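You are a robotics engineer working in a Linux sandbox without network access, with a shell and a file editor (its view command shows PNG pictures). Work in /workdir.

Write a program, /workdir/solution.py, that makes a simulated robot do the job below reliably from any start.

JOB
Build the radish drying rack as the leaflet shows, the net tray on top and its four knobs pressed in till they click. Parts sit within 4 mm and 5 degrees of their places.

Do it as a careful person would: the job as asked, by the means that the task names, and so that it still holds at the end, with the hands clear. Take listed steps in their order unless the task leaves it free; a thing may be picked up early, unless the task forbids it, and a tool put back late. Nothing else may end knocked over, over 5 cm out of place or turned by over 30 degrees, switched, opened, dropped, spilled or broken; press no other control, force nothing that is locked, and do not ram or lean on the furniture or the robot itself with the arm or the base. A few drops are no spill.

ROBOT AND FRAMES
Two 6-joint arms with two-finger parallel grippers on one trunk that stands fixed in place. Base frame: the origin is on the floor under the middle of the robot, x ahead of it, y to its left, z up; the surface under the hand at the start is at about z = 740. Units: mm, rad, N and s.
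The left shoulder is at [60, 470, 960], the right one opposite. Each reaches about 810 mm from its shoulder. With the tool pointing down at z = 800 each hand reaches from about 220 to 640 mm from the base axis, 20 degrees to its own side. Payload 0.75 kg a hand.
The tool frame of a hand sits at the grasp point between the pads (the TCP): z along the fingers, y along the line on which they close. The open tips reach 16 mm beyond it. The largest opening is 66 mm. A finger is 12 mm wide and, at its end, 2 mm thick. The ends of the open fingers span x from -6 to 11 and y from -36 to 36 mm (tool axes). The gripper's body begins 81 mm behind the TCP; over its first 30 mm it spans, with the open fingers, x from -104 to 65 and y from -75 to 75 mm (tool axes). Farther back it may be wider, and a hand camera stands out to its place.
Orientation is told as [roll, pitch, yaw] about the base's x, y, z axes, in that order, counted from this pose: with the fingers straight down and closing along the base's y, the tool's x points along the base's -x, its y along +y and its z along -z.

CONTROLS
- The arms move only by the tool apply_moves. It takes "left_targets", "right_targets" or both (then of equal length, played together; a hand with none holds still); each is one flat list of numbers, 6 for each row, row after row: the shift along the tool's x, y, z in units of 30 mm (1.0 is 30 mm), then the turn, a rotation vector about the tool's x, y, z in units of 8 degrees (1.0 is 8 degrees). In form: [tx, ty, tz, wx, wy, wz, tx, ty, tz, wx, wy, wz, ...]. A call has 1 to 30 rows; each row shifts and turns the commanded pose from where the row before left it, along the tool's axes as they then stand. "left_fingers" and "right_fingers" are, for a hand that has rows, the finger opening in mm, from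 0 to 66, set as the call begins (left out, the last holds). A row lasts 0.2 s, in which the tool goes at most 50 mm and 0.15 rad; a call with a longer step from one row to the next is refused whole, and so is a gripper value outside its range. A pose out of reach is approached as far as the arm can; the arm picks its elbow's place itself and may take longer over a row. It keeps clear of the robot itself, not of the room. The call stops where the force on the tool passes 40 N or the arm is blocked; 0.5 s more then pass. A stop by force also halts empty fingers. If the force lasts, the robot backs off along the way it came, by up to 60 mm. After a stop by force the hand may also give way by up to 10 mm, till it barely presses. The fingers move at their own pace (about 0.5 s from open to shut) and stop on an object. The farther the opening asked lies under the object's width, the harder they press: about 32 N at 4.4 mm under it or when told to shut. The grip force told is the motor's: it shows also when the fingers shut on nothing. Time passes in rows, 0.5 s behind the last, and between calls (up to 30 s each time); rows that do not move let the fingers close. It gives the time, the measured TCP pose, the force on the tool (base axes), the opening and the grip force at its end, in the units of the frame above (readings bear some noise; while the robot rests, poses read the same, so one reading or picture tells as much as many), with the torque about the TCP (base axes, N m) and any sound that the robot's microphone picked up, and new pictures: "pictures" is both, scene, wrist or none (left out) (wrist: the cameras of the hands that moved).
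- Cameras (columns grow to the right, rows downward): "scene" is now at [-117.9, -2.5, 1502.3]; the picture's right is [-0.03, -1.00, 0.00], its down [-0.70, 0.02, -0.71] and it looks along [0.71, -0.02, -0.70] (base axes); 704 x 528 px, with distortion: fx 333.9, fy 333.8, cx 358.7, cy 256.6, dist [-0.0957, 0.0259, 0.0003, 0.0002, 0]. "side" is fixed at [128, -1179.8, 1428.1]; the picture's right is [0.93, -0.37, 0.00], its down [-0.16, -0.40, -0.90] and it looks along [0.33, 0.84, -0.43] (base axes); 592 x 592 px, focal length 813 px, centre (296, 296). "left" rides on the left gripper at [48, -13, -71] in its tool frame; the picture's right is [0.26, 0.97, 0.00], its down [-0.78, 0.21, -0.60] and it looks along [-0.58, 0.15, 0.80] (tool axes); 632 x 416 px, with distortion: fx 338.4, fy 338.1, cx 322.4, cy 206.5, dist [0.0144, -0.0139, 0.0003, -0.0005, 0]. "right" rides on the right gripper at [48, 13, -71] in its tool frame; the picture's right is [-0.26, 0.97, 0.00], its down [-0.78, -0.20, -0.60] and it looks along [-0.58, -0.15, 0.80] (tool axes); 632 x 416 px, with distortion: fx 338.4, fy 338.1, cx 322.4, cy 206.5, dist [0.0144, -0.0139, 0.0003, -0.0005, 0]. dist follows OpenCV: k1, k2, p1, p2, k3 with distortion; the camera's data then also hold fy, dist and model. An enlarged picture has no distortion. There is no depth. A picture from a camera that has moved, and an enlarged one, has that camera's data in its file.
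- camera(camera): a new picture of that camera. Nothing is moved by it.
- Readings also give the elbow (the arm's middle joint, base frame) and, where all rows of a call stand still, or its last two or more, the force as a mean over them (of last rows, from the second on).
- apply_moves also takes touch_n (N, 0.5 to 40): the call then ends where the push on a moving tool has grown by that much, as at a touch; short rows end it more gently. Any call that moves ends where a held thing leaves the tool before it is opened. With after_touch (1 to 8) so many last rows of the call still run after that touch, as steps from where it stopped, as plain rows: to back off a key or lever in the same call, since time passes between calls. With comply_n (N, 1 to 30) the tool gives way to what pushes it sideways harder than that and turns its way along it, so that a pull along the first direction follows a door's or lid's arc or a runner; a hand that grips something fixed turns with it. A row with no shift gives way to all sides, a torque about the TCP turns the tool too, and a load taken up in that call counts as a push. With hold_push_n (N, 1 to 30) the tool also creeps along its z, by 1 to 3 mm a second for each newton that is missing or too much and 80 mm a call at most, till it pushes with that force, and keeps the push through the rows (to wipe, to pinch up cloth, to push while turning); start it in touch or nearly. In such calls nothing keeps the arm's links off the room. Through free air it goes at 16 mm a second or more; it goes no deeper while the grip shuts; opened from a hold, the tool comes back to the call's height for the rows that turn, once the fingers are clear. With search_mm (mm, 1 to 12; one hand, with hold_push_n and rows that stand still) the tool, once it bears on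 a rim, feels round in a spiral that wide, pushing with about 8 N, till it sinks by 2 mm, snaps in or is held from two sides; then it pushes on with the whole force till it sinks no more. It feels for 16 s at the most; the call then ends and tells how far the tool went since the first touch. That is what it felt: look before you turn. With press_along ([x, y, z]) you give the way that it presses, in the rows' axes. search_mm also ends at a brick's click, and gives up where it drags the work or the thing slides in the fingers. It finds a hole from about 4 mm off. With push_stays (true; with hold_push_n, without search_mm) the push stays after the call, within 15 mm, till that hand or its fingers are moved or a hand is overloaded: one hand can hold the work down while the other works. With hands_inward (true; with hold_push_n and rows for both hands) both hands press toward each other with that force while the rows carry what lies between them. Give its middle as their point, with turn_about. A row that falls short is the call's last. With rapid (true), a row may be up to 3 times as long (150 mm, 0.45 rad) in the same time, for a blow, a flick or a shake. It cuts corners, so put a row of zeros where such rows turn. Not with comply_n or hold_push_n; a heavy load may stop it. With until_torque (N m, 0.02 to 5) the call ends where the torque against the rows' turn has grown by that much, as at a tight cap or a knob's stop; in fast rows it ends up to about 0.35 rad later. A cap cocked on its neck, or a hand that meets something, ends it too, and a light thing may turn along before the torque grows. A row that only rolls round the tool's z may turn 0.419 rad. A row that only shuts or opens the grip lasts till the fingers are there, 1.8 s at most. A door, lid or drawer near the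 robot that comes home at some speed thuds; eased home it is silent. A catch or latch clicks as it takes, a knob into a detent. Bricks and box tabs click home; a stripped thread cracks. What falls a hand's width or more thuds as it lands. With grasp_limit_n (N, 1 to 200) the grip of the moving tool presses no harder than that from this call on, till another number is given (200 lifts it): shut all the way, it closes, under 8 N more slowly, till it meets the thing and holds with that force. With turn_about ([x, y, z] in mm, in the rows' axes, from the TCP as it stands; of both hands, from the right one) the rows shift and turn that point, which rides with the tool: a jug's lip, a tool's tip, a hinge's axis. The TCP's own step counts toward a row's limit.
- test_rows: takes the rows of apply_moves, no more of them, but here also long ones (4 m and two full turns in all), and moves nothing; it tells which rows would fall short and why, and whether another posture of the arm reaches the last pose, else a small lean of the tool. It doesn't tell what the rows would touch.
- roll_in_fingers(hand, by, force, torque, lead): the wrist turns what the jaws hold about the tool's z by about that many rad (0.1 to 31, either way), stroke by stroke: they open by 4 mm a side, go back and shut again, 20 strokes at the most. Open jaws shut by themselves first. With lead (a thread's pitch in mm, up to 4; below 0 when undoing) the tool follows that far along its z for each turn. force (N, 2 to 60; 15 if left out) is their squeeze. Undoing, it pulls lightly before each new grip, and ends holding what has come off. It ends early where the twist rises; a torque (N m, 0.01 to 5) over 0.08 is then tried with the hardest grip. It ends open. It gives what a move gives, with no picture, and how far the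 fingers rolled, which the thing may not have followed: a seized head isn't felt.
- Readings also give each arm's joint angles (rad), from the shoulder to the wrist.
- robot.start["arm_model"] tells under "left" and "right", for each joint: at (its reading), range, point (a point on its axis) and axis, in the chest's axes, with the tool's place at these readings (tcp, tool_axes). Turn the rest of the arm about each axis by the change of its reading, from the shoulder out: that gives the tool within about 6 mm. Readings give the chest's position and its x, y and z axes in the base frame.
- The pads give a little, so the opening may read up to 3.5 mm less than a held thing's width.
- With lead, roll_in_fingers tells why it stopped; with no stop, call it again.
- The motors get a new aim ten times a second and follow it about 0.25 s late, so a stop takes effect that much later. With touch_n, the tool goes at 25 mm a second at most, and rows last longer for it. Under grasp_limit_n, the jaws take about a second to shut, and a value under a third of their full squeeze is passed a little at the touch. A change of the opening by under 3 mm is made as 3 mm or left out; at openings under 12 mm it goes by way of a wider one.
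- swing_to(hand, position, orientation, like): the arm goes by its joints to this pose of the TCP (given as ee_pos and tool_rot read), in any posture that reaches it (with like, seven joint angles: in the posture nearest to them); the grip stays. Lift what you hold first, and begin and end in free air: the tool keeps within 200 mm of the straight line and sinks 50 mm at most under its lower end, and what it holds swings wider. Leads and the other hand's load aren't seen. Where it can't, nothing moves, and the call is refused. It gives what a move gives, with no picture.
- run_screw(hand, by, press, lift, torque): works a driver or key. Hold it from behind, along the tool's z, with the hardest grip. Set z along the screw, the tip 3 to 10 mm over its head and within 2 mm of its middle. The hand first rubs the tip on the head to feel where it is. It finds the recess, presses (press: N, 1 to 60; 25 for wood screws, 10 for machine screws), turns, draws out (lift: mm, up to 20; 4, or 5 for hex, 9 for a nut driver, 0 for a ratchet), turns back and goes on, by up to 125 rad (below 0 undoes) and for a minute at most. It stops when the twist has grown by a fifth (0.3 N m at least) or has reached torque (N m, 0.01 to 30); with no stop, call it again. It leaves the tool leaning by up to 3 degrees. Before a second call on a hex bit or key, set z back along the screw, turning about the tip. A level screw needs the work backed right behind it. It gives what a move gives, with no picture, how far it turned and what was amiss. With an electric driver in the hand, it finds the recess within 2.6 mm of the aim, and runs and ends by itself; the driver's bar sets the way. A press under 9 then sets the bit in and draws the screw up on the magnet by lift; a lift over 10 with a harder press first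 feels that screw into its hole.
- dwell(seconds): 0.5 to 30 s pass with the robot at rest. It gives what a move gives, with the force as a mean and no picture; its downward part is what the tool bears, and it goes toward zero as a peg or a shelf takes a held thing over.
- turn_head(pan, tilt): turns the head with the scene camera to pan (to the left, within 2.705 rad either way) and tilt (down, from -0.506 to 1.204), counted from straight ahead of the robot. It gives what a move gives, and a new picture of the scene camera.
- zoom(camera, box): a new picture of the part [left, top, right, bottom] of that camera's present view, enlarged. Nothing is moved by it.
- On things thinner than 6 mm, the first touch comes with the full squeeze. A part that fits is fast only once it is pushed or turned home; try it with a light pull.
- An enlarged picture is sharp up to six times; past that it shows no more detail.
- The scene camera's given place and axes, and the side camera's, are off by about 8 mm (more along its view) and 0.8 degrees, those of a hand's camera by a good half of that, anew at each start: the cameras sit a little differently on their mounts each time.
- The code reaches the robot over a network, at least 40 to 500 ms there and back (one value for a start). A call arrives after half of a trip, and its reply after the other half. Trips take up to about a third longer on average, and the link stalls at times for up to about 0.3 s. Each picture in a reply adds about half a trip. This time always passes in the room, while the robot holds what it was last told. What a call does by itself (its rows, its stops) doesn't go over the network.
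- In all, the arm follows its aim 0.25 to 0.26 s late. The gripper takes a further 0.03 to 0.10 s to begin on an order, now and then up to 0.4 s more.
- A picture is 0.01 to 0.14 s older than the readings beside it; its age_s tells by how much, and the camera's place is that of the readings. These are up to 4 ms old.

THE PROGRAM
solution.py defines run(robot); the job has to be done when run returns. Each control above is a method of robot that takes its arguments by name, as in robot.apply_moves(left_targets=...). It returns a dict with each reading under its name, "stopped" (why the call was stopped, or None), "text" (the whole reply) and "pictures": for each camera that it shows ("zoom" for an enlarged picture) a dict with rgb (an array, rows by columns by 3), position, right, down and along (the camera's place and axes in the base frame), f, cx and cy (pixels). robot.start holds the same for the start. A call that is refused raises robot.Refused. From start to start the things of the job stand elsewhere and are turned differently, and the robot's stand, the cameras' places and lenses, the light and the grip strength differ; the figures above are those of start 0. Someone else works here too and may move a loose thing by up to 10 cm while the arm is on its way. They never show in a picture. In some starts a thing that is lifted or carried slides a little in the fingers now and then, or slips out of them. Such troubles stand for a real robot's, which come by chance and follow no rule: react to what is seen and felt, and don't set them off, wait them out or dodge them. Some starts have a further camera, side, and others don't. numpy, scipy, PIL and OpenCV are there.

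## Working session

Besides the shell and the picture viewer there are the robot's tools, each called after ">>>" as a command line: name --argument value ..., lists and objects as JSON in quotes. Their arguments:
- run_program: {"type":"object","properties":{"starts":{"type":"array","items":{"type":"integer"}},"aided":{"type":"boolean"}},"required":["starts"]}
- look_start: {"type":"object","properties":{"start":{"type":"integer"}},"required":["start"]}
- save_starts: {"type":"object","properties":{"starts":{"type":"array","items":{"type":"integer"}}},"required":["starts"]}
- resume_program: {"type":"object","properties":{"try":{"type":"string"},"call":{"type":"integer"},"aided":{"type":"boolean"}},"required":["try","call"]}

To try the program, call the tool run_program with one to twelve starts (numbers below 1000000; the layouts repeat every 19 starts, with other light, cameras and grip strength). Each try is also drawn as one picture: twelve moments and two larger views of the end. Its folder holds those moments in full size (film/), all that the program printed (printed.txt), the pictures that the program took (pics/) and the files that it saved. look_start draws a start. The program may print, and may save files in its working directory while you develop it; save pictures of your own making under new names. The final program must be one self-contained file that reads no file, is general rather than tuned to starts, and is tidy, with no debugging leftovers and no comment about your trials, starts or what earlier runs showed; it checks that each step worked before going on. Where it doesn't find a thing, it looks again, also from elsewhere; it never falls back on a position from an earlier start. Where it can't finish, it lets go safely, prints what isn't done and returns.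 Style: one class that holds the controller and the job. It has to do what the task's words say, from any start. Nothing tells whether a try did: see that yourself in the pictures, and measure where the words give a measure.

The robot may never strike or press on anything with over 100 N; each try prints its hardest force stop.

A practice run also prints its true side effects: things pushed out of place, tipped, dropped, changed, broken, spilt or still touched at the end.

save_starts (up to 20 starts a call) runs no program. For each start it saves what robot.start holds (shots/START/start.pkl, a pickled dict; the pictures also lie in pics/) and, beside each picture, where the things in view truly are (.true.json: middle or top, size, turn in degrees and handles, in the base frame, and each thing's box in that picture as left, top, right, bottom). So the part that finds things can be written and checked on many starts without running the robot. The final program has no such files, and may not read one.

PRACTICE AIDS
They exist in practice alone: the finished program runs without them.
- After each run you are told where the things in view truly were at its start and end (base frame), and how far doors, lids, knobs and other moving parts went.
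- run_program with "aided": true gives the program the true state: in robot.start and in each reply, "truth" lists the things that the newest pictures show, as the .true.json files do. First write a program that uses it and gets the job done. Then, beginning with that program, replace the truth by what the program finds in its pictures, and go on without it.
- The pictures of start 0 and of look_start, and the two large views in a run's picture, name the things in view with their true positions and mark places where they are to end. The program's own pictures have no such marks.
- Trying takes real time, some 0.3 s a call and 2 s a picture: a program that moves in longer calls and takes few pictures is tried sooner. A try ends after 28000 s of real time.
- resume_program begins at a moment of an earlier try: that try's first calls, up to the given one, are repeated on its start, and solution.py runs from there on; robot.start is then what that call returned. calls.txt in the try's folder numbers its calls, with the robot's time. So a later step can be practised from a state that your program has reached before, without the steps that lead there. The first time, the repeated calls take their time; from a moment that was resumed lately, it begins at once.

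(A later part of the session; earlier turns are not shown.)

```bash
cd /workdir && ls && wc -l src/*.py && cat src/h_job.py
```

```text
all.txt
build.py
dev
my
pics
runs
shots
solution.py
src
src0
src1
src2
start0
   19 src/0_head.py
  105 src/a_geometry.py
  125 src/b_shapes.py
  243 src/c_vision.py
  135 src/d_parts.py
  206 src/dd_search.py
  169 src/e_arms.py
   80 src/f_room.py
  184 src/g_plans.py
  727 src/h_job.py
 1993 total
# ---------------------------------------------------------------- the job

STEPS = [("drip tray", "drip tray"), ("lower posts", "post"), ("slatted tray", "slatted tray"),
         ("upper posts", "post"), ("net tray", "net tray"), ("knobs", "knob")]  # name, kind of part
PATIENCE = 5  # troubles in a row
WORKTOP = [(x, y, TABLE_Z) for x in (190, 800) for y in (-760, 760)] + [(600, 0, 1000)]
SITES = [pose((x, y, TABLE_Z), about_z(turn)) for x in range(440, 561, 20) for y in range(-260, 261, 15)
         for turn in np.radians(np.arange(0, 180, 15))]
LOOKOUTS = [(520, 330, -1.4), (330, 200, -0.3), (330, 420, 0.3), (560, 260, -0.7)]  # x, y, heading on the left side
TRAY_LOOKOUTS = [(20, 190, 0, 0, 0), (-110, 150, 0, 28, 0), (-20, 170, 0, 15, 80), (0, 190, 0, 30, 160),
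                 (-20, 170, 0, 15, -80), (-40, 170, 1.3, 25, 0), (-40, 170, -1.3, 25, 0)]  # ahead, up, turn, tilt, roll
RESISTANCE = 6.5  # N; a larger upward force tells that the hand or its load rests on something
TOUCH = 3.6  # N; on the way down, so much more than the load's weight tells that it has met something
SLIDING = 2.3  # N; the lightest grip slides along a post
CAUTION = np.array([0.08, 0.08, 0.02])
LEAD = 0.4  # a hand that meets resistance strays outward, so it aims this much short
LEANS = {"post": 1.3, "knob": 2.0} | dict.fromkeys(TRAYS, 1.5)  # degrees; let go leaning more, a part may jump out
FRESH_HOLD = spread(2, 2)  # how well it is known where a part lies in the fingers that have just shut on it
KNOB_PROUD = 2.3  # a knob that has not clicked stands this much above its seat


class RackBuilder:
    """Drives both arms and builds the rack. A step that goes wrong raises RuntimeError."""

    def __init__(self, robot):
        self.robot = robot
        self.arms = [make_arm("left"), make_arm("right")]
        self.head, self.head_picture = frame(np.eye(4)), None
        self.lens = frame(np.eye(4), self.head)
        self.things, self.fence, self.table = [], np.zeros((0, 3)), None
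        self.awkward, self.clicked, self.snapped = [], set(), False
        self.site, self.surveyed, self.calibrated = None, False, False
        self.step, self.setbacks = 0, 0
        self.read(robot.start)
        for arm in self.arms:
            arm.aim = arm.q.copy()

    # ------------------------------------------------------------ moving

    def read(self, reply):
        heard = str(reply.get("heard", ""))
        self.snapped |= "snap" in heard
        self.surveyed &= "thud" not in heard
        for arm in self.arms:
            turn = Rotation.from_euler("xyz", reply[f"{arm.name}_tool_rot"]).as_matrix() @ TOOL_DOWN
            arm.q = backward(pose(reply[f"{arm.name}_ee_pos"] - arm.shoulder, turn))
            arm.width = reply[f"{arm.name}_gripper_width"]
            arm.force = np.array(reply.get(f"{arm.name}_mean force", reply[f"{arm.name}_ft_force"]))
            arm.hand.T = hand_pose(arm, arm.q)
            for side, finger in zip((-1, 1), arm.fingers):
                finger.T = pose((0, side * arm.width / 2, 0))

    def send(self, arm, aims, opening=None, **options):
        """Takes the commanded pose through these joint aims."""
        aims = [q for a, b in zip([arm.aim] + aims, aims) for q in joint_line(a, b, 48, eased=False)]
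        if opening is not None:
            options[f"{arm.name}_fingers"] = opening
        for first in range(0, len(aims), 30):
            batch = aims[first:first + 30]
            options[f"{arm.name}_targets"] = rows_between([arm.aim] + batch).ravel().tolist()
            reply = self.robot.apply_moves(**options)
            self.read(reply)
            halted = reply["stopped"] or "out of reach" in reply["text"]
            arm.aim = arm.q.copy() if halted else batch[-1]
            if halted:
                arm.way, arm.sag = np.zeros(6), np.zeros(6)
            if arm.held and arm.width < WIDTHS[arm.held.kind] / 2:
                self.things.remove(arm.held)
                lost, arm.held = arm.held, None
                raise RuntimeError(f"the {lost.kind} slipped out of the {arm.name} hand")
            if halted:
                raise RuntimeError(f"the {arm.name} arm stopped: {reply['stopped'] or 'out of reach'}")
        return reply

    def drive(self, arm, path, **options):
        """Moves the joints along a path through free air, each aimed ahead by its friction."""
        q, aims = arm.q, []
        for goal in path:
            arm.way = np.where(np.abs(goal - q) > 1e-4, np.sign(goal - q), arm.way)
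            q = goal
            aims.append(aim_for(arm, q))
        self.send(arm, aims, **options)
        arm.sag += 0.5 * (q - arm.q)

    def slide(self, arm, point, goal, step=5.0, height_weight=1.0, caution=0.004):
        """Takes a point of the hand straight to goal. The command only shifts, as small turns get lost."""
        start, first = carry(arm.hand.T, point), arm.q
        q, aims = arm.q, [arm.aim]
        count = int(np.linalg.norm(goal - start) / step) + 1
        for place in np.linspace(start, goal, count + 1)[1:]:
            aim = backward(shifted(forward(aims[-1]), shift_for(arm, q, arm.way, point, place, height_weight, caution)))
            if aim is None:
                raise RuntimeError(f"the {arm.name} arm cannot reach")
            aim = aims[-1] + wrap(aim - aims[-1])
            moved, arm.way = give_way(arm.way, aim - aims[-1], friction(arm, q))
            q = q + moved
            aims.append(aim)
        self.send(arm, aims[1:])
        unforeseen = (np.abs(q - first) < 1e-4) & (np.abs(arm.q - first) > 0.002)
        arm.way = np.where(unforeseen, np.sign(arm.q - first), arm.way)

    def settle(self, arm, point, goal, height=1.5, tries=5):
        """Brings a point of the hand onto goal, in height to within height; gives how far it stays above."""
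        for _ in range(tries):
            miss = goal - carry(arm.hand.T, point)
            if np.hypot(*miss[:2]) < 0.7 and abs(miss[2]) < height or miss[2] < 0 and arm.force[2] > RESISTANCE:
                break
            self.slide(arm, point, goal, 12, 0.7 / height)
        return (carry(arm.hand.T, point) - goal)[2]

    def lift(self, arm, point, by):
        """Raises a point of the hand straight up, the first part of the way with care."""
        start = carry(arm.hand.T, point)
        for height in (5, 11, by, by):
            if carry(arm.hand.T, point)[2] < start[2] + height - 3:
                self.slide(arm, point, start + height * UP, 4)

    def square_up(self, arm, T, tolerance):
        """Turns the hand to T, first a little aside so that the last turn is large enough to be followed."""
        for _ in range(4):
            miss = rotation_vector(T[:3, :3] @ arm.hand.T[:3, :3].T)
            if np.linalg.norm(miss / np.radians(tolerance)) < 1:
                break
            goal = self.reach(arm, T)
            arm.sag += arm.aim - aim_for(arm, arm.q)
            self.drive(arm, [goal + (0, -0.004, 0, 0, 0.03, 0), goal])

    def reach(self, arm, T):
        q = joints_for(arm, T)
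        if q is None:
            raise RuntimeError(f"the {arm.name} arm cannot reach")
        return q

    def points(self, *left_out):
        return obstacles([thing for thing in self.things if thing not in left_out], self.fence)

    def travel(self, arm, T, **options):
        """Takes the hand to T, clear of everything."""
        arm.slack = np.eye(4)
        path = route(arm, self.reach(arm, T), self.points(arm.held))
        if path is None:
            raise RuntimeError(f"there is no free way for the {arm.name} arm")
        self.drive(arm, path, **options)

    def visit(self, arm, T):
        """Takes the empty hand to a lookout; tells whether there was room for it."""
        q = joints_for(arm, T, 0.05)
        if q is None or clearance(arm, q, self.points(), 66) < SAFE_GAP + 5:
            return False
        self.travel(arm, T, opening=66)
        return True

    def set_fingers(self, arm, opening):
        self.send(arm, [arm.aim] * 2, opening=opening, **({} if opening else {"grasp_limit_n": 200}))

    def park(self, *arms):
        """Takes the arms out of each other's way and out of the head's view."""
        for arm in arms:
            T = pose((330, 640 * arm.side, 1060), leaning(0.56 * arm.side, 0))
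            if arm.held:
                T = hand_pose(arm, raised(arm, np.r_[0.56 * arm.side, arm.q[1:]], 1060, 0))
            if np.linalg.norm(place_of(arm.hand) - T[:3, 3]) < 40:
                continue
            if route(arm, self.reach(arm, T), self.points(arm.held)) is None:
                self.drive(arm, joint_line(arm.q, raised(arm, arm.q, place_of(arm.hand)[2] + 70, 0), 15))
            self.travel(arm, T)

    def make_way(self, arm):
        self.park(*(other for other in self.arms if other is not arm))

    # ------------------------------------------------------------ seeing

    def hand_view(self, arm):
        return make_view(self.send(arm, [arm.aim], pictures="wrist")["pictures"][arm.name], arm.camera)

    def head_view(self, points, lens):
        """A sharp view of the region round the points, put together from enlarged pictures."""
        picture = self.head_picture
        local = carry(inverse(self.head.T), points)
        pixels = picture["f"] * local[:, :2] / local[:, 2:] + (picture["cx"], picture["cy"])
        (left, top), (right, bottom) = np.clip([pixels.min(0) - 6, pixels.max(0) + 6], 0, picture["rgb"].shape[1::-1])
        cuts = np.linspace(left, right, int(0.7 * (right - left) / (bottom - top)) + 2)
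        boxes = [(max(left, a - 4), top, min(right, b + 4), bottom) for a, b in zip(cuts, cuts[1:])]
        tiles = [self.robot.zoom(camera="scene", box=[int(v) for v in box])["pictures"]["zoom"] for box in boxes]
        return make_view(stitch(tiles), lens)

    def turn_head(self, pan):
        self.head_picture = self.robot.turn_head(pan=pan, tilt=0.85)["pictures"]["scene"]
        self.head.T = camera_pose(self.head_picture)

    def calibrate_head(self):
        """Finds how the scene camera sits on its mount from the trays, which lie flat and are of known size."""
        self.turn_head(0.0)
        self.lens.T = np.eye(4)
        view, trays = balance(self.head_view(WORKTOP, self.lens)), []
        table = table_cells(view)[1]
        for kind in TRAYS[::-1]:
            tray = part(kind, seek_tray(view, trays, table, kind, 0))
            if agreement(fit([view], [tray], [(tray, spread(6, (1, 1, 3)))])[0])[0] > 0.55:
                trays.append(part(kind, pose((*tray.T[:2, 3], TABLE_Z), about_z(bearing(tray.T[:, 0])))))
        for _ in range(2):
            fit([view], trays, [(self.lens, spread(8, 0.8))] + [(t, leeway(t, 15, 3)) for t in trays], search=False)

    def missing(self, kind):
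        return COUNTS[kind] - len(of_kind(self.things, kind))

    def gather(self, view, hands):
        """Adds the posts and knobs that lie about in a view, as far as any are missing."""
        for kind in ("knob", "post"):
            for _ in range(self.missing(kind)):
                self.things += find_stray(view, self.things + hands, self.table, kind)

    def survey(self):
        """Finds all parts anew, and what else stands on the table."""
        self.park(*self.arms)
        held = [arm.held for arm in self.arms if arm.held]
        for pan in (0.0, 0.15, -0.15):
            self.turn_head(pan)
            view = balance(self.head_view(WORKTOP, self.lens))
            bare, table = table_cells(view)
            things = find_kit(view, table, [kind for kind in TRAYS if not of_kind(held, kind)])
            wanted = TRAYS + ["board"] * (self.step < 4)
            lacking = [kind for kind in wanted if len(of_kind(things + held, kind)) < COUNTS[kind]]
            if not lacking:
                break
        else:
            raise RuntimeError(f"the {lacking[0]} is not to be seen")
        foreign = clutter(view, things, bare)
        self.things, self.table, self.fence = things + held, table & ~foreign, fence_round(foreign)
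        self.gather(view, [])
        if not held:
            self.search_closely()
        self.awkward = [thing for thing in of_kind(self.things, "post", "knob") if thing.parent is None]
        self.surveyed = True

    def search_closely(self):
        """Looks with the hand cameras, from several sides, for posts and knobs that the head cannot see."""
        for arm, (x, y, heading) in itertools.product(self.arms, LOOKOUTS):
            if self.calibrated and (self.missing("post") > 0 or self.missing("knob") > 0):
                self.make_way(arm)
                if self.visit(arm, pose((x, y * arm.side, 1050), leaning(heading * arm.side, 0))):
                    view = self.hand_view(arm)
                    fit([view], self.things + arm.fingers, [(arm.hand, spread(3, 0.6))], wanted=self.things)
                    self.gather(balance(view), arm.fingers)

    def calibrate_arm(self, arm, tray):
        """Finds where the camera sits on the hand, and the arm's errors, from pictures of a tray."""
        arm.sightings, arm.errors = [], np.zeros(18)
        heading = bearing(place_of(tray) - arm.shoulder)
        near = max(0.0, np.linalg.norm((place_of(tray) - arm.shoulder)[:2]) - 500)
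        for ahead, height, turn, tilt, roll in TRAY_LOOKOUTS:
            place = place_of(tray) + about_z(heading) @ (ahead - near, 0, height)
            if not self.visit(arm, pose(place, leaning(heading + turn, tilt, roll))):
                continue
            view = self.hand_view(arm)
            if not arm.sightings:
                for doubt in (spread((3, 3, 6), 0.4), spread(1, 0.3)):
                    fit([view], arm.fingers, [(arm.camera, doubt)])
            doubt = spread(*((14, 3.5), (8, 2.5), (5, 1.5))[min(len(arm.sightings), 2)])
            groups, left = fit([view], self.things + arm.fingers, [(arm.hand, doubt)], wanted=self.things)
            share, count = agreement(groups)
            if share > 0.7 and count > 60:
                arm.sightings.append((arm.q, arm.hand.T, left[0] + spread(0.5, 0.12)))
                learn_errors(arm)
            arm.hand.T = hand_pose(arm, arm.q)

    def calibrate(self):
        """Calibrates the head, then each arm over its nearest tray; again if that was moved meanwhile."""
        self.park(*self.arms)
        self.calibrate_head()
        self.survey()
        arms = self.arms
        for _ in range(3):
            trays = [min(of_kind(self.things, *TRAYS), key=lambda t: np.linalg.norm(place_of(t) - arm.shoulder))
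                     for arm in arms]
            for arm, tray in zip(arms, trays):
                self.make_way(arm)
< truncated lines 303-465 >
...            raise RuntimeError(f"the {thing.kind} cannot be set down as it is held")
            goal = inverse(world(frame(np.eye(4), seat))) @ T @ hold
            self.travel(arm, shifted(T, HOVER * UP))
            self.look(arm, seat)
            seated = False
            try:
                seated = angle_between(hold[:3, 2], thing.T[:3, 2]) < 5 and self.lower(arm, seat, goal, lean)
            finally:
                if not seated:
                    self.draw_out(arm, seat, goal)
            if seated:
                break
        else:
            raise RuntimeError(f"the {thing.kind} does not go into its place")
        self.release(arm, seat, goal)
        self.look(arm, thing, 4.0)
        off = inverse(goal) @ thing.T
        if seat and (np.linalg.norm(off[:3, 3]) > 3 or angle_between(off[:3, 2], UP) > (2 if thing.kind in TRAYS else 4)):
            attach(thing, None)

    def move(self, plan, seat, goal):
        if plan.cost == np.inf:
            raise RuntimeError("a part cannot be brought to its place")
        arm, thing = plan.arm, plan.thing
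        self.make_way(arm)
        if not arm.held:
            self.seize(arm, thing, plan.hold)
            self.lift(arm, carry(thing.T, foot(thing)), HOVER)
            self.look(arm, None)
        self.leave(arm, seat, goal)

    def press(self, knob):
        """Presses a knob down with the shut fingers, ever harder, till it clicks."""
        points, options = self.points(knob), []
        for arm, tilt in itertools.product(self.arms, range(0, 57, 8)):
            arm.slack = np.eye(4)
            top = carry(world(knob), KNOB_HEAD * UP)
            poses = [pose(top) @ spin @ pose(turn=leaning(0, tilt)) @ pose(-FINGERTIP) for spin in SPINS]
            cost, T = best_station(arm, poses, points, None, 0.7 * self.setbacks)
            options.append((cost + tilt / 25 + np.linalg.norm(place_of(arm.hand) - top) / 2000, arm, T))
        _, arm, T = min(options, key=lambda option: option[0])
        if T is None:
            raise RuntimeError("a knob cannot be reached from above")
        self.make_way(arm)
        self.travel(arm, shifted(T, HOVER * UP), opening=30)
        self.look(arm, knob, 2.0)
        self.set_fingers(arm, 0)
        top = carry(world(knob), KNOB_HEAD * UP)
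        self.slide(arm, FINGERTIP, top + 5 * UP, 4)
        self.settle(arm, FINGERTIP, top + 2 * UP, 1.0)
        aims, motion, trim = [arm.aim], jacobian(arm.q), np.zeros(3)
        for push in np.arange(4, 52, 3.5):
            aims.append(aims[0] - push * motion[2] / STIFFNESS[1] + np.linalg.inv(motion)[:, :3] @ trim)
            self.send(arm, aims[-1:])
            trim += 0.7 * (top - carry(arm.hand.T, FINGERTIP)) * (1, 1, 0)
            if self.snapped or arm.force[2] > 35.5:
                break
        self.send(arm, aims[::-1])
        self.lift(arm, FINGERTIP, HOVER)
        if not self.snapped:
            raise RuntimeError("a knob does not click")
        self.snapped = False

    # ------------------------------------------------------------ building

    def loose(self, kind):
        """The parts of a kind that are not in the rack: one that is in a hand, or else all."""
        held = of_kind([arm.held for arm in self.arms if arm.held], kind)
        return held or [thing for thing in of_kind(self.things, kind) if lineage(thing)[-1].kind != TRAYS[0]]

    def choose_site(self, base, knob_cost):
        """A pose for the rack that both arms reach well, if possible where its base stands now."""
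        knobs, trays = self.loose("knob"), of_kind(self.things, *TRAYS)
        around = np.r_[self.fence, skins(of_kind(self.things, "board", *TRAYS[1:]))]
        around = around[np.unique(np.round(around[:, :2] / 6), axis=0, return_index=True)[1]]
        options = [(0.0, base.T)] + [(1.5, T) for T in SITES]
        options = [(cost + site_cost(self.arms, T, around), T) for cost, T in options]
        ways = {tray.kind: takings(self.arms, tray, self.points(tray, *knobs)) for tray in trays}
        points, best = self.points(*knobs, *trays), (np.inf, None)
        for cost, T in sorted(options, key=lambda option: option[0]):
            if cost >= best[0]:
                break
            track = sweep(base.T, T, 20)
            cost += sum(knob_cost for knob in knobs if in_the_way(track, skins([knob]), 12))
            if cost >= best[0] or in_the_way(track, around, 8):
                continue
            for more in building_costs(self.arms, T, {k: ways[k] for k in TRAYS[T is base.T:]}, points):
                cost += max(0, more - 3)
                if cost >= best[0]:
                    break
            else:
                best = (cost, T)
        if best[1] is None:
            raise RuntimeError("there is no room for the rack")
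        return best[1]

    def free_spots(self, thing, later):
        """Spots on the table for a thing: in reach, in view and clear of the present and the later things."""
        others, eye = [other for other in self.things + later if other is not thing], place_of(self.lens)
        spots = PLAN[::5, ::5][~grown(~self.table, 50)[::5, ::5]]
        room = KDTree(obstacles(others, self.fence)[:, :2]).query(spots)[0]
        spots = np.c_[spots, np.full(len(spots), TABLE_Z)]
        seen = cast(others, eye, unit(spots + 10 * UP - eye))[3] < 0
        reach = np.min([np.linalg.norm((spots - arm.shoulder)[:, :2], axis=1) for arm in self.arms], axis=0)
        order = np.abs(reach - 400) / 100 + 100 / (room + 1) + np.linalg.norm(spots - place_of(thing), axis=1) / 400
        spots = [spots[k] for k in np.argsort(order) if room[k] > 45 and seen[k] and reach[k] < 620]
        while spots:
            yield spots[0]
            spots = [spot for spot in spots if np.linalg.norm(spot - spots[0]) > 90]

    def lay_aside(self, thing, goals, later, cost):
        """Lays a post or knob where it can be taken to a goal at less than this cost, among the later things."""
        now, then = self.points(thing), obstacles([other for other in later if other is not thing], self.fence)
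        ways = takings(self.arms, thing, now, makeshift=True)
        for T in (T for spot in self.free_spots(thing, later) for T in resting_poses(thing.kind, spot)):
            plan = best_move(ways, T, now)
            onward = takings(self.arms, part(thing.kind, T), then) if plan.cost < np.inf else []
            if any(best_move(onward, goal, then).cost < cost for goal in goals):
                self.move(plan, None, T)
                return True
        return False

    def put_back(self, arm):
        """Leaves a hand's load out of the way: a post in a board, a tray where it was, or else on a free spot."""
        thing, points = arm.held, self.points(arm.held)
        spots, posts = list(self.free_spots(thing, [])), skins(of_kind(self.things, "post"))
        poses = [T for spot in spots for T in resting_poses(thing.kind, spot)]
        poses += [set_down(thing.kind, pose(spot) @ spin @ pose(turn=world(thing)[:3, :3]))
                  for spot in spots for spin in SPINS[::3]]
        if thing.kind in TRAYS:
            poses = [T for T in [thing.origin] + poses if gap_around(T, points) > 3]
        options = [(None, T) for T in poses]
        if thing.kind == "post" and self.setbacks <= PATIENCE:
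            options[:0] = [(board, pose(hole)) for board in of_kind(self.things, "board") for hole in HOLES
                           if np.linalg.norm(posts - carry(world(board), hole), axis=1).min() > 20]
        for seat, goal in options:
            if best_leaving(arm, thing.kind, thing.T, world(frame(goal, seat)), points)[0] < np.inf:
                return self.leave(arm, seat, goal)
        raise RuntimeError(f"there is no place to put the {thing.kind} down")

    def clear_site(self):
        """Lays aside one knob or stray post that the rack would cover, hide or put out of reach; tells if it did."""
        base, eye = of_kind(self.things, TRAYS[0])[0], place_of(self.lens)
        track = [part(TRAYS[0], T) for T in sweep(base.T, self.site, 40)[1:-1]]
        for thing in list(self.awkward):
            built = rack(self.site, len(TRAYS) - (thing.kind == "post"))
            later = built + track + of_kind(self.things, "board", "knob")
            goals = [world(built[-1]) @ pose(corner) for corner in CORNERS]
            points = obstacles([other for other in later if other is not thing], self.fence)
            hidden = cast(built, eye, unit(place_of(thing) - eye)[None])[3][0] >= 0
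            ways = [] if hidden else takings(self.arms, thing, points)
            if any(best_move(ways, goal, points).cost < FAIR_COST + 1 for goal in goals):
                self.awkward.remove(thing)
            elif self.lay_aside(thing, goals, later, FAIR_COST):
                return True
        return False

    def set_base(self, base):
        """Slides the drip tray to where the rack can be built; at full reach it is too heavy to lift."""
        self.site = self.choose_site(base, np.inf)
        if self.site is base.T:
            return
        points = self.points(base)
        plan = best_slide(takings(self.arms, base, points), self.site, points)
        if plan.cost == np.inf:
            raise RuntimeError("the drip tray cannot be brought to its place")
        arm, self.surveyed = plan.arm, False
        self.make_way(arm)
        self.seize(arm, base, plan.hold)
        try:
            track = [T @ inverse(base.T) for T in sweep(world(base), self.site, 7)]
            self.drive(arm, [self.reach(arm, shifted(T, 3 * UP)) for T in track])
            self.settle(arm, TCP, track[-1][:3, 3], 1.5, 2)
        finally:
            self.release(arm, None, pose((*place_of(base)[:2], TABLE_Z), about_z(bearing(world(base)[:, 0]))))

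    def delay(self, thing, shoulder):
        """Orders posts or knobs: stray ones first, then those that bar the way to a knob, then the nearest."""
        barring = any(np.linalg.norm(place_of(other) - place_of(thing)) < 130 for other in self.awkward)
        return np.linalg.norm(place_of(thing) - shoulder) + 1000 * (thing.parent is not None) - 150 * barring

    def fill_corner(self, tray, corners):
        """Puts a post or knob into one of these corners of a tray, or lays one ready for that."""
        kind, options = fastener(tray), []
        for corner in corners:
            goal = pose(corner + KNOB_PROUD * (kind == "knob") * UP)
            shoulder = self.arms[not any(corner is left for left in ordered_corners(tray)[:2])].shoulder
            for thing in sorted(self.loose(kind), key=lambda t: self.delay(t, shoulder)):
                plan = self.plan(thing, world(tray) @ goal)
                if plan.cost < FAIR_COST:
                    return self.move(plan, tray, goal)
                options.append((plan, goal))
        if not options:
            raise RuntimeError(f"a {kind} is not to be found")
        plan, goal = min(options, key=lambda option: option[0].cost)
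        for thing in self.loose(kind) if plan.cost > FAIR_COST + 3 else []:
            if self.lay_aside(thing, [world(tray) @ pose(c) for c in corners], self.things, min(plan.cost - 2, 2 * FAIR_COST)):
                return
        self.move(plan, tray, goal)

    def stack(self, below):
        """Sets the next tray on the four posts."""
        tray = self.loose(TRAYS[TRAYS.index(below.kind) + 1])[0]
        self.move(self.plan(tray, world(below) @ pose(TIER * UP)), below, pose(TIER * UP))
        self.surveyed &= tray.parent is None

    def fasten(self, tray, seats):
        """Presses the next knob that stands in the top tray; tells whether one was waiting."""
        self.clicked &= {k for k, knob in enumerate(seats) if knob}
        for k, knob in enumerate(seats):
            if knob and k not in self.clicked:
                self.press(knob)
                self.clicked.add(k)
                self.surveyed &= len(self.clicked) < len(seats)
                return True
        return False

    def advance(self):
        """Does the next thing that the leaflet asks for; tells whether anything was left to do."""
        if not self.calibrated:
            self.calibrate()
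        if not self.surveyed:
            self.survey()
        base = of_kind(self.things, TRAYS[0])[0]
        built, top = family(self.things, base), top_tray(self.things, base)
        tier, corners = TRAYS.index(top.kind), ordered_corners(top)
        seats = [standing_in(built, top, corner) for corner in corners]
        empty = [corner for corner, thing in zip(corners, seats) if not thing]
        if len(built) == 1 and (self.site is None or not same_stand(self.site, world(base))):
            self.site = self.choose_site(base, 0.3)
        settled = len(built) > 1 or same_stand(self.site, world(base))
        self.site = world(base) if settled else self.site
        self.step = min(1 + 2 * tier + (not empty), len(STEPS) - 1) if settled else 0
        due = STEPS[self.step][1]
        for arm in self.arms:
            if arm.held:
                if arm.held.kind != due or not empty and due == "knob" or self.setbacks > PATIENCE - 2:
                    self.put_back(arm)
                    return True
                break
        else:
            if self.fasten(top, seats) if due == "knob" else self.clear_site():
                return True
        if not settled:
            self.set_base(base)
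        elif empty:
            self.fill_corner(top, empty)
            self.surveyed &= len(empty) > 1 or due == "knob"
        elif due in TRAYS:
            self.stack(top)
        else:
            return False
        return True

    def get_clear(self):
        """Opens the empty hands and takes the arms away."""
        for arm in self.arms:
            if not arm.held and arm.width < 27:
                self.set_fingers(arm, 40)
        self.park(*self.arms)

    def work(self):
        """Builds the rack; after each trouble it looks at everything again."""
        trouble = "it takes too many steps"
        for _ in range(70):
            try:
                if self.setbacks and not self.surveyed:
                    self.get_clear()
                if not self.advance():
                    print("The rack is built and its four knobs have clicked.")
                    return
                self.setbacks = 0
            except (RuntimeError, self.robot.Refused) as error:
                self.surveyed, self.setbacks = False, self.setbacks + 1
                if self.setbacks > PATIENCE:
                    trouble = error
                    break
        for arm in self.arms * 2:
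            with contextlib.suppress(RuntimeError, self.robot.Refused):
                if arm.held:
                    self.put_back(arm)
        with contextlib.suppress(RuntimeError, self.robot.Refused):
            self.get_clear()
        print(f"Not done: {', '.join(name for name, _ in STEPS[self.step:])} ({trouble}).")


def run(robot):
    RackBuilder(robot).work()
```

```bash
cd /workdir && sed -n 300,470p src/h_job.py
```

```text
        if arm.held:
            self.check_hold(arm, views[0])
        if target is None:
            return
        root = lineage(target)[-1]
        group = family(self.things, root)
        wanted, free = list(group), [(arm.hand, spread(1.5, 0.4)), (root, leeway(root, 5, 2))]
        if target is not root:
            free.append((target, play * spread((0.6, 0.6, 0.4), (0.4, 0.4, 0.3) if target.kind in TRAYS else (1.5, 1.5, 0))))
        if arm.held and arm.held.kind in TRAYS:
            lens = frame(np.eye(4), self.lens)
            views.append(self.head_view(skins([target, arm.held]), lens))
            wanted.append(arm.held)
            free += [(lens, spread(2, 0.1)), (arm.held, spread(0.5, 0.3))]
        groups, _ = fit(views, self.things + arm.fingers + [arm.body], free, wanted)
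        if agreement(groups, group)[0] < 0.5 or agreement(groups, [target])[0] < 0.4:
            raise RuntimeError(f"the {target.kind} is not where it was")
        arm.slack = inverse(modelled_pose(arm, arm.q, arm.errors)) @ arm.hand.T

    # ------------------------------------------------------------ handling

    def plan(self, thing, goal):
        for arm in self.arms:
            arm.slack = np.eye(4)
        points = self.points(thing)
        return best_move(takings(self.arms, thing, points), goal, points, min(1.0, 0.4 * self.setbacks))

    def seize(self, arm, thing, hold):
        """Grips a thing so that it has the pose hold in the hand."""
        self.travel(arm, world(thing) @ inverse(hold) @ pose(-BACK_OFF * UP), opening=opening_for(part(thing.kind, hold)))
        self.look(arm, thing)
        T = world(thing) @ inverse(hold)
        self.square_up(arm, T @ pose((5 - BACK_OFF) * UP), 1.2)
        self.slide(arm, TCP, carry(T, -20 * UP), 10)
        self.slide(arm, TCP, T[:3, 3] + 2 * UP, 7)
        self.settle(arm, TCP, T[:3, 3], 1.0, 3)
        self.set_fingers(arm, 0)
        if not -3.5 < arm.width - WIDTHS[thing.kind] < 1.5 + 11 * abs(hold[1, 2]):
            raise RuntimeError(f"the {arm.name} hand did not get hold of the {thing.kind}")
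        thing.origin, thing.doubt, arm.held, self.snapped = world(thing), FRESH_HOLD, thing, False
        self.awkward = [other for other in self.awkward if other is not thing]
        attach(thing, arm.hand)

    def release(self, arm, seat, T):
        """Lets go of the load, which then has the pose T in the frame of seat, and draws the hand back."""
        thing, arm.held = arm.held, None
        if thing:
            opening, thing.parent, thing.T = opening_for(thing), seat, T
            self.set_fingers(arm, opening)
            self.slide(arm, TCP, carry(arm.hand.T, -BACK_OFF * UP), 10)

    def glide(self, arm, point, goal, heights, slant):
        """Lowers a point of the hand by these heights above goal till it bears on something; gives where it is from goal.

        It steers by slant times its drop at the most, for joints that turn back make the hand jump.
        """
        limit = RESISTANCE if arm.held.kind == "knob" and heights[0] < 12 else TOUCH - WEIGHTS[arm.held.kind]
        for height in heights:
            here = carry(arm.hand.T, point)
            aside, drop = (goal - here) * (1, 1, 0), here[2] - goal[2] - height
            if drop > 0.5:
                aside = unit(aside) * min(np.linalg.norm(aside), slant * drop)
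                self.slide(arm, point, here + aside - drop * UP, 12, 0.5, CAUTION * (1 if slant > 0.3 else 3))
            if arm.force[2] > limit:
                self.send(arm, [arm.aim] * 4)
            if arm.force[2] > limit:
                break
        return carry(arm.hand.T, point) - goal

    def bear(self, arm, force):
        """Bears down on what the hand has met; the command shifts as the soft joints give, so the hand stays put."""
        motion = jacobian(arm.q)[:3]
        shift = -force * motion @ (motion[2] / STIFFNESS)
        self.send(arm, [backward(shifted(forward(arm.aim), share * shift)) for share in (0.3, 0.65, 1)])

    def lower(self, arm, seat, goal, lean):
        """Brings the load gently down to goal in the seat's frame; tells whether it sits there within lean degrees."""
        thing = arm.held

        def target(height):
            return shifted(world(frame(goal, seat)), height * UP)

        def glide(heights, slant):
            inward = LEAD * unit((arm.shoulder - place_of(arm.hand)) * (1, 1, 0))
            return self.glide(arm, carry(thing.T, foot(thing)), carry(target(0), foot(thing)) + inward, heights, slant)

        def in_line(miss, within):
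            return np.hypot(*miss[:2]) < within and angle_between(world(thing)[:3, 2], target(0)[:3, 2]) < lean

        self.settle(arm, carry(thing.T, foot(thing)), carry(target(HOVER), foot(thing)), 4.0, 2)
        self.square_up(arm, target(HOVER) @ inverse(thing.T), (0.5, 0.5, 0.25) if thing.kind in TRAYS else 0.5)
        if seat is None:
            glide((20, 15, 10, 6, 3, 1, -1, -3), 0.4)
            return True
        if thing.kind == "post":
            self.send(arm, [arm.aim] * 2, grasp_limit_n=1)
        glide((20, 18, 16.5), 0.8)
        self.look(arm, seat)
        if not in_line(glide((15.5, 14.3, 13), 0.6), lean):
            return False
        miss = glide((11, 9, 7, 5), 0.25)
        if thing.kind == "post":
            return self.stroke(arm, target(0))
        if miss[2] > 9 or glide((2.6, 0.5, 0.5), 0.1)[2] > 2.3:
            return False
        self.bear(arm, WEIGHTS[thing.kind] + 0.5)
        return True

    def stroke(self, arm, T):
        """Slides a light grip down a post, which seats it and sets it upright at T; tells whether it was in its socket."""
        post, points = arm.held, self.points(arm.held)
        self.look(arm, None)
        if place_of(post)[2] > T[2, 3] + 7.5:
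            return False
        level = inverse(post.T)[2, 3] * UP
        grip, goal = carry(post.T, level), carry(T, level)
        self.glide(arm, grip, goal, (2.6, 0.5), 0.25)
        self.bear(arm, SLIDING)
        for depth in (5, 9, 13):
            lowest = self.reach(arm, shifted(arm.hand.T, goal - carry(arm.hand.T, grip) - (depth + 3) * UP))
            if depth > 5 and clearance(arm, lowest, points, opening_for(post)) < 2:
                break
            self.slide(arm, grip, goal - depth * UP, 1.5, 0.5, 3 * CAUTION)
        return True

    def draw_out(self, arm, seat, goal):
        """Lifts the load straight up till it is clear of its seat."""
        if arm.held:
            height = (world(arm.held) - world(frame(goal, seat)))[2, 3]
            self.lift(arm, carry(arm.held.T, foot(arm.held)), HOVER - height)
            self.set_fingers(arm, 0)

    def leave(self, arm, seat, goal):
        """Leaves the load at goal, a pose in the frame of seat (None: on the table), and checks that it sits there."""
        thing = arm.held
        for attempt in range(6):
            arm.slack, hold = np.eye(4), thing.T
            lean, whim = LEANS[thing.kind] * (1 + 0.09 * attempt), 0.7 * (self.setbacks + attempt // 2)
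            T = best_leaving(arm, thing.kind, hold, world(frame(goal, seat)), self.points(thing), whim)[1]
            if T is None:
                raise RuntimeError(f"the {thing.kind} cannot be set down as it is held")
            goal = inverse(world(frame(np.eye(4), seat))) @ T @ hold
            self.travel(arm, shifted(T, HOVER * UP))
            self.look(arm, seat)
            seated = False
            try:
                seated = angle_between(hold[:3, 2], thing.T[:3, 2]) < 5 and self.lower(arm, seat, goal, lean)
            finally:
                if not seated:
                    self.draw_out(arm, seat, goal)
            if seated:
                break
        else:
            raise RuntimeError(f"the {thing.kind} does not go into its place")
        self.release(arm, seat, goal)
        self.look(arm, thing, 4.0)
        off = inverse(goal) @ thing.T
        if seat and (np.linalg.norm(off[:3, 3]) > 3 or angle_between(off[:3, 2], UP) > (2 if thing.kind in TRAYS else 4)):
            attach(thing, None)

    def move(self, plan, seat, goal):
        if plan.cost == np.inf:
            raise RuntimeError("a part cannot be brought to its place")
        arm, thing = plan.arm, plan.thing
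        self.make_way(arm)
        if not arm.held:
            self.seize(arm, thing, plan.hold)
            self.lift(arm, carry(thing.T, foot(thing)), HOVER)
            self.look(arm, None)
        self.leave(arm, seat, goal)
```

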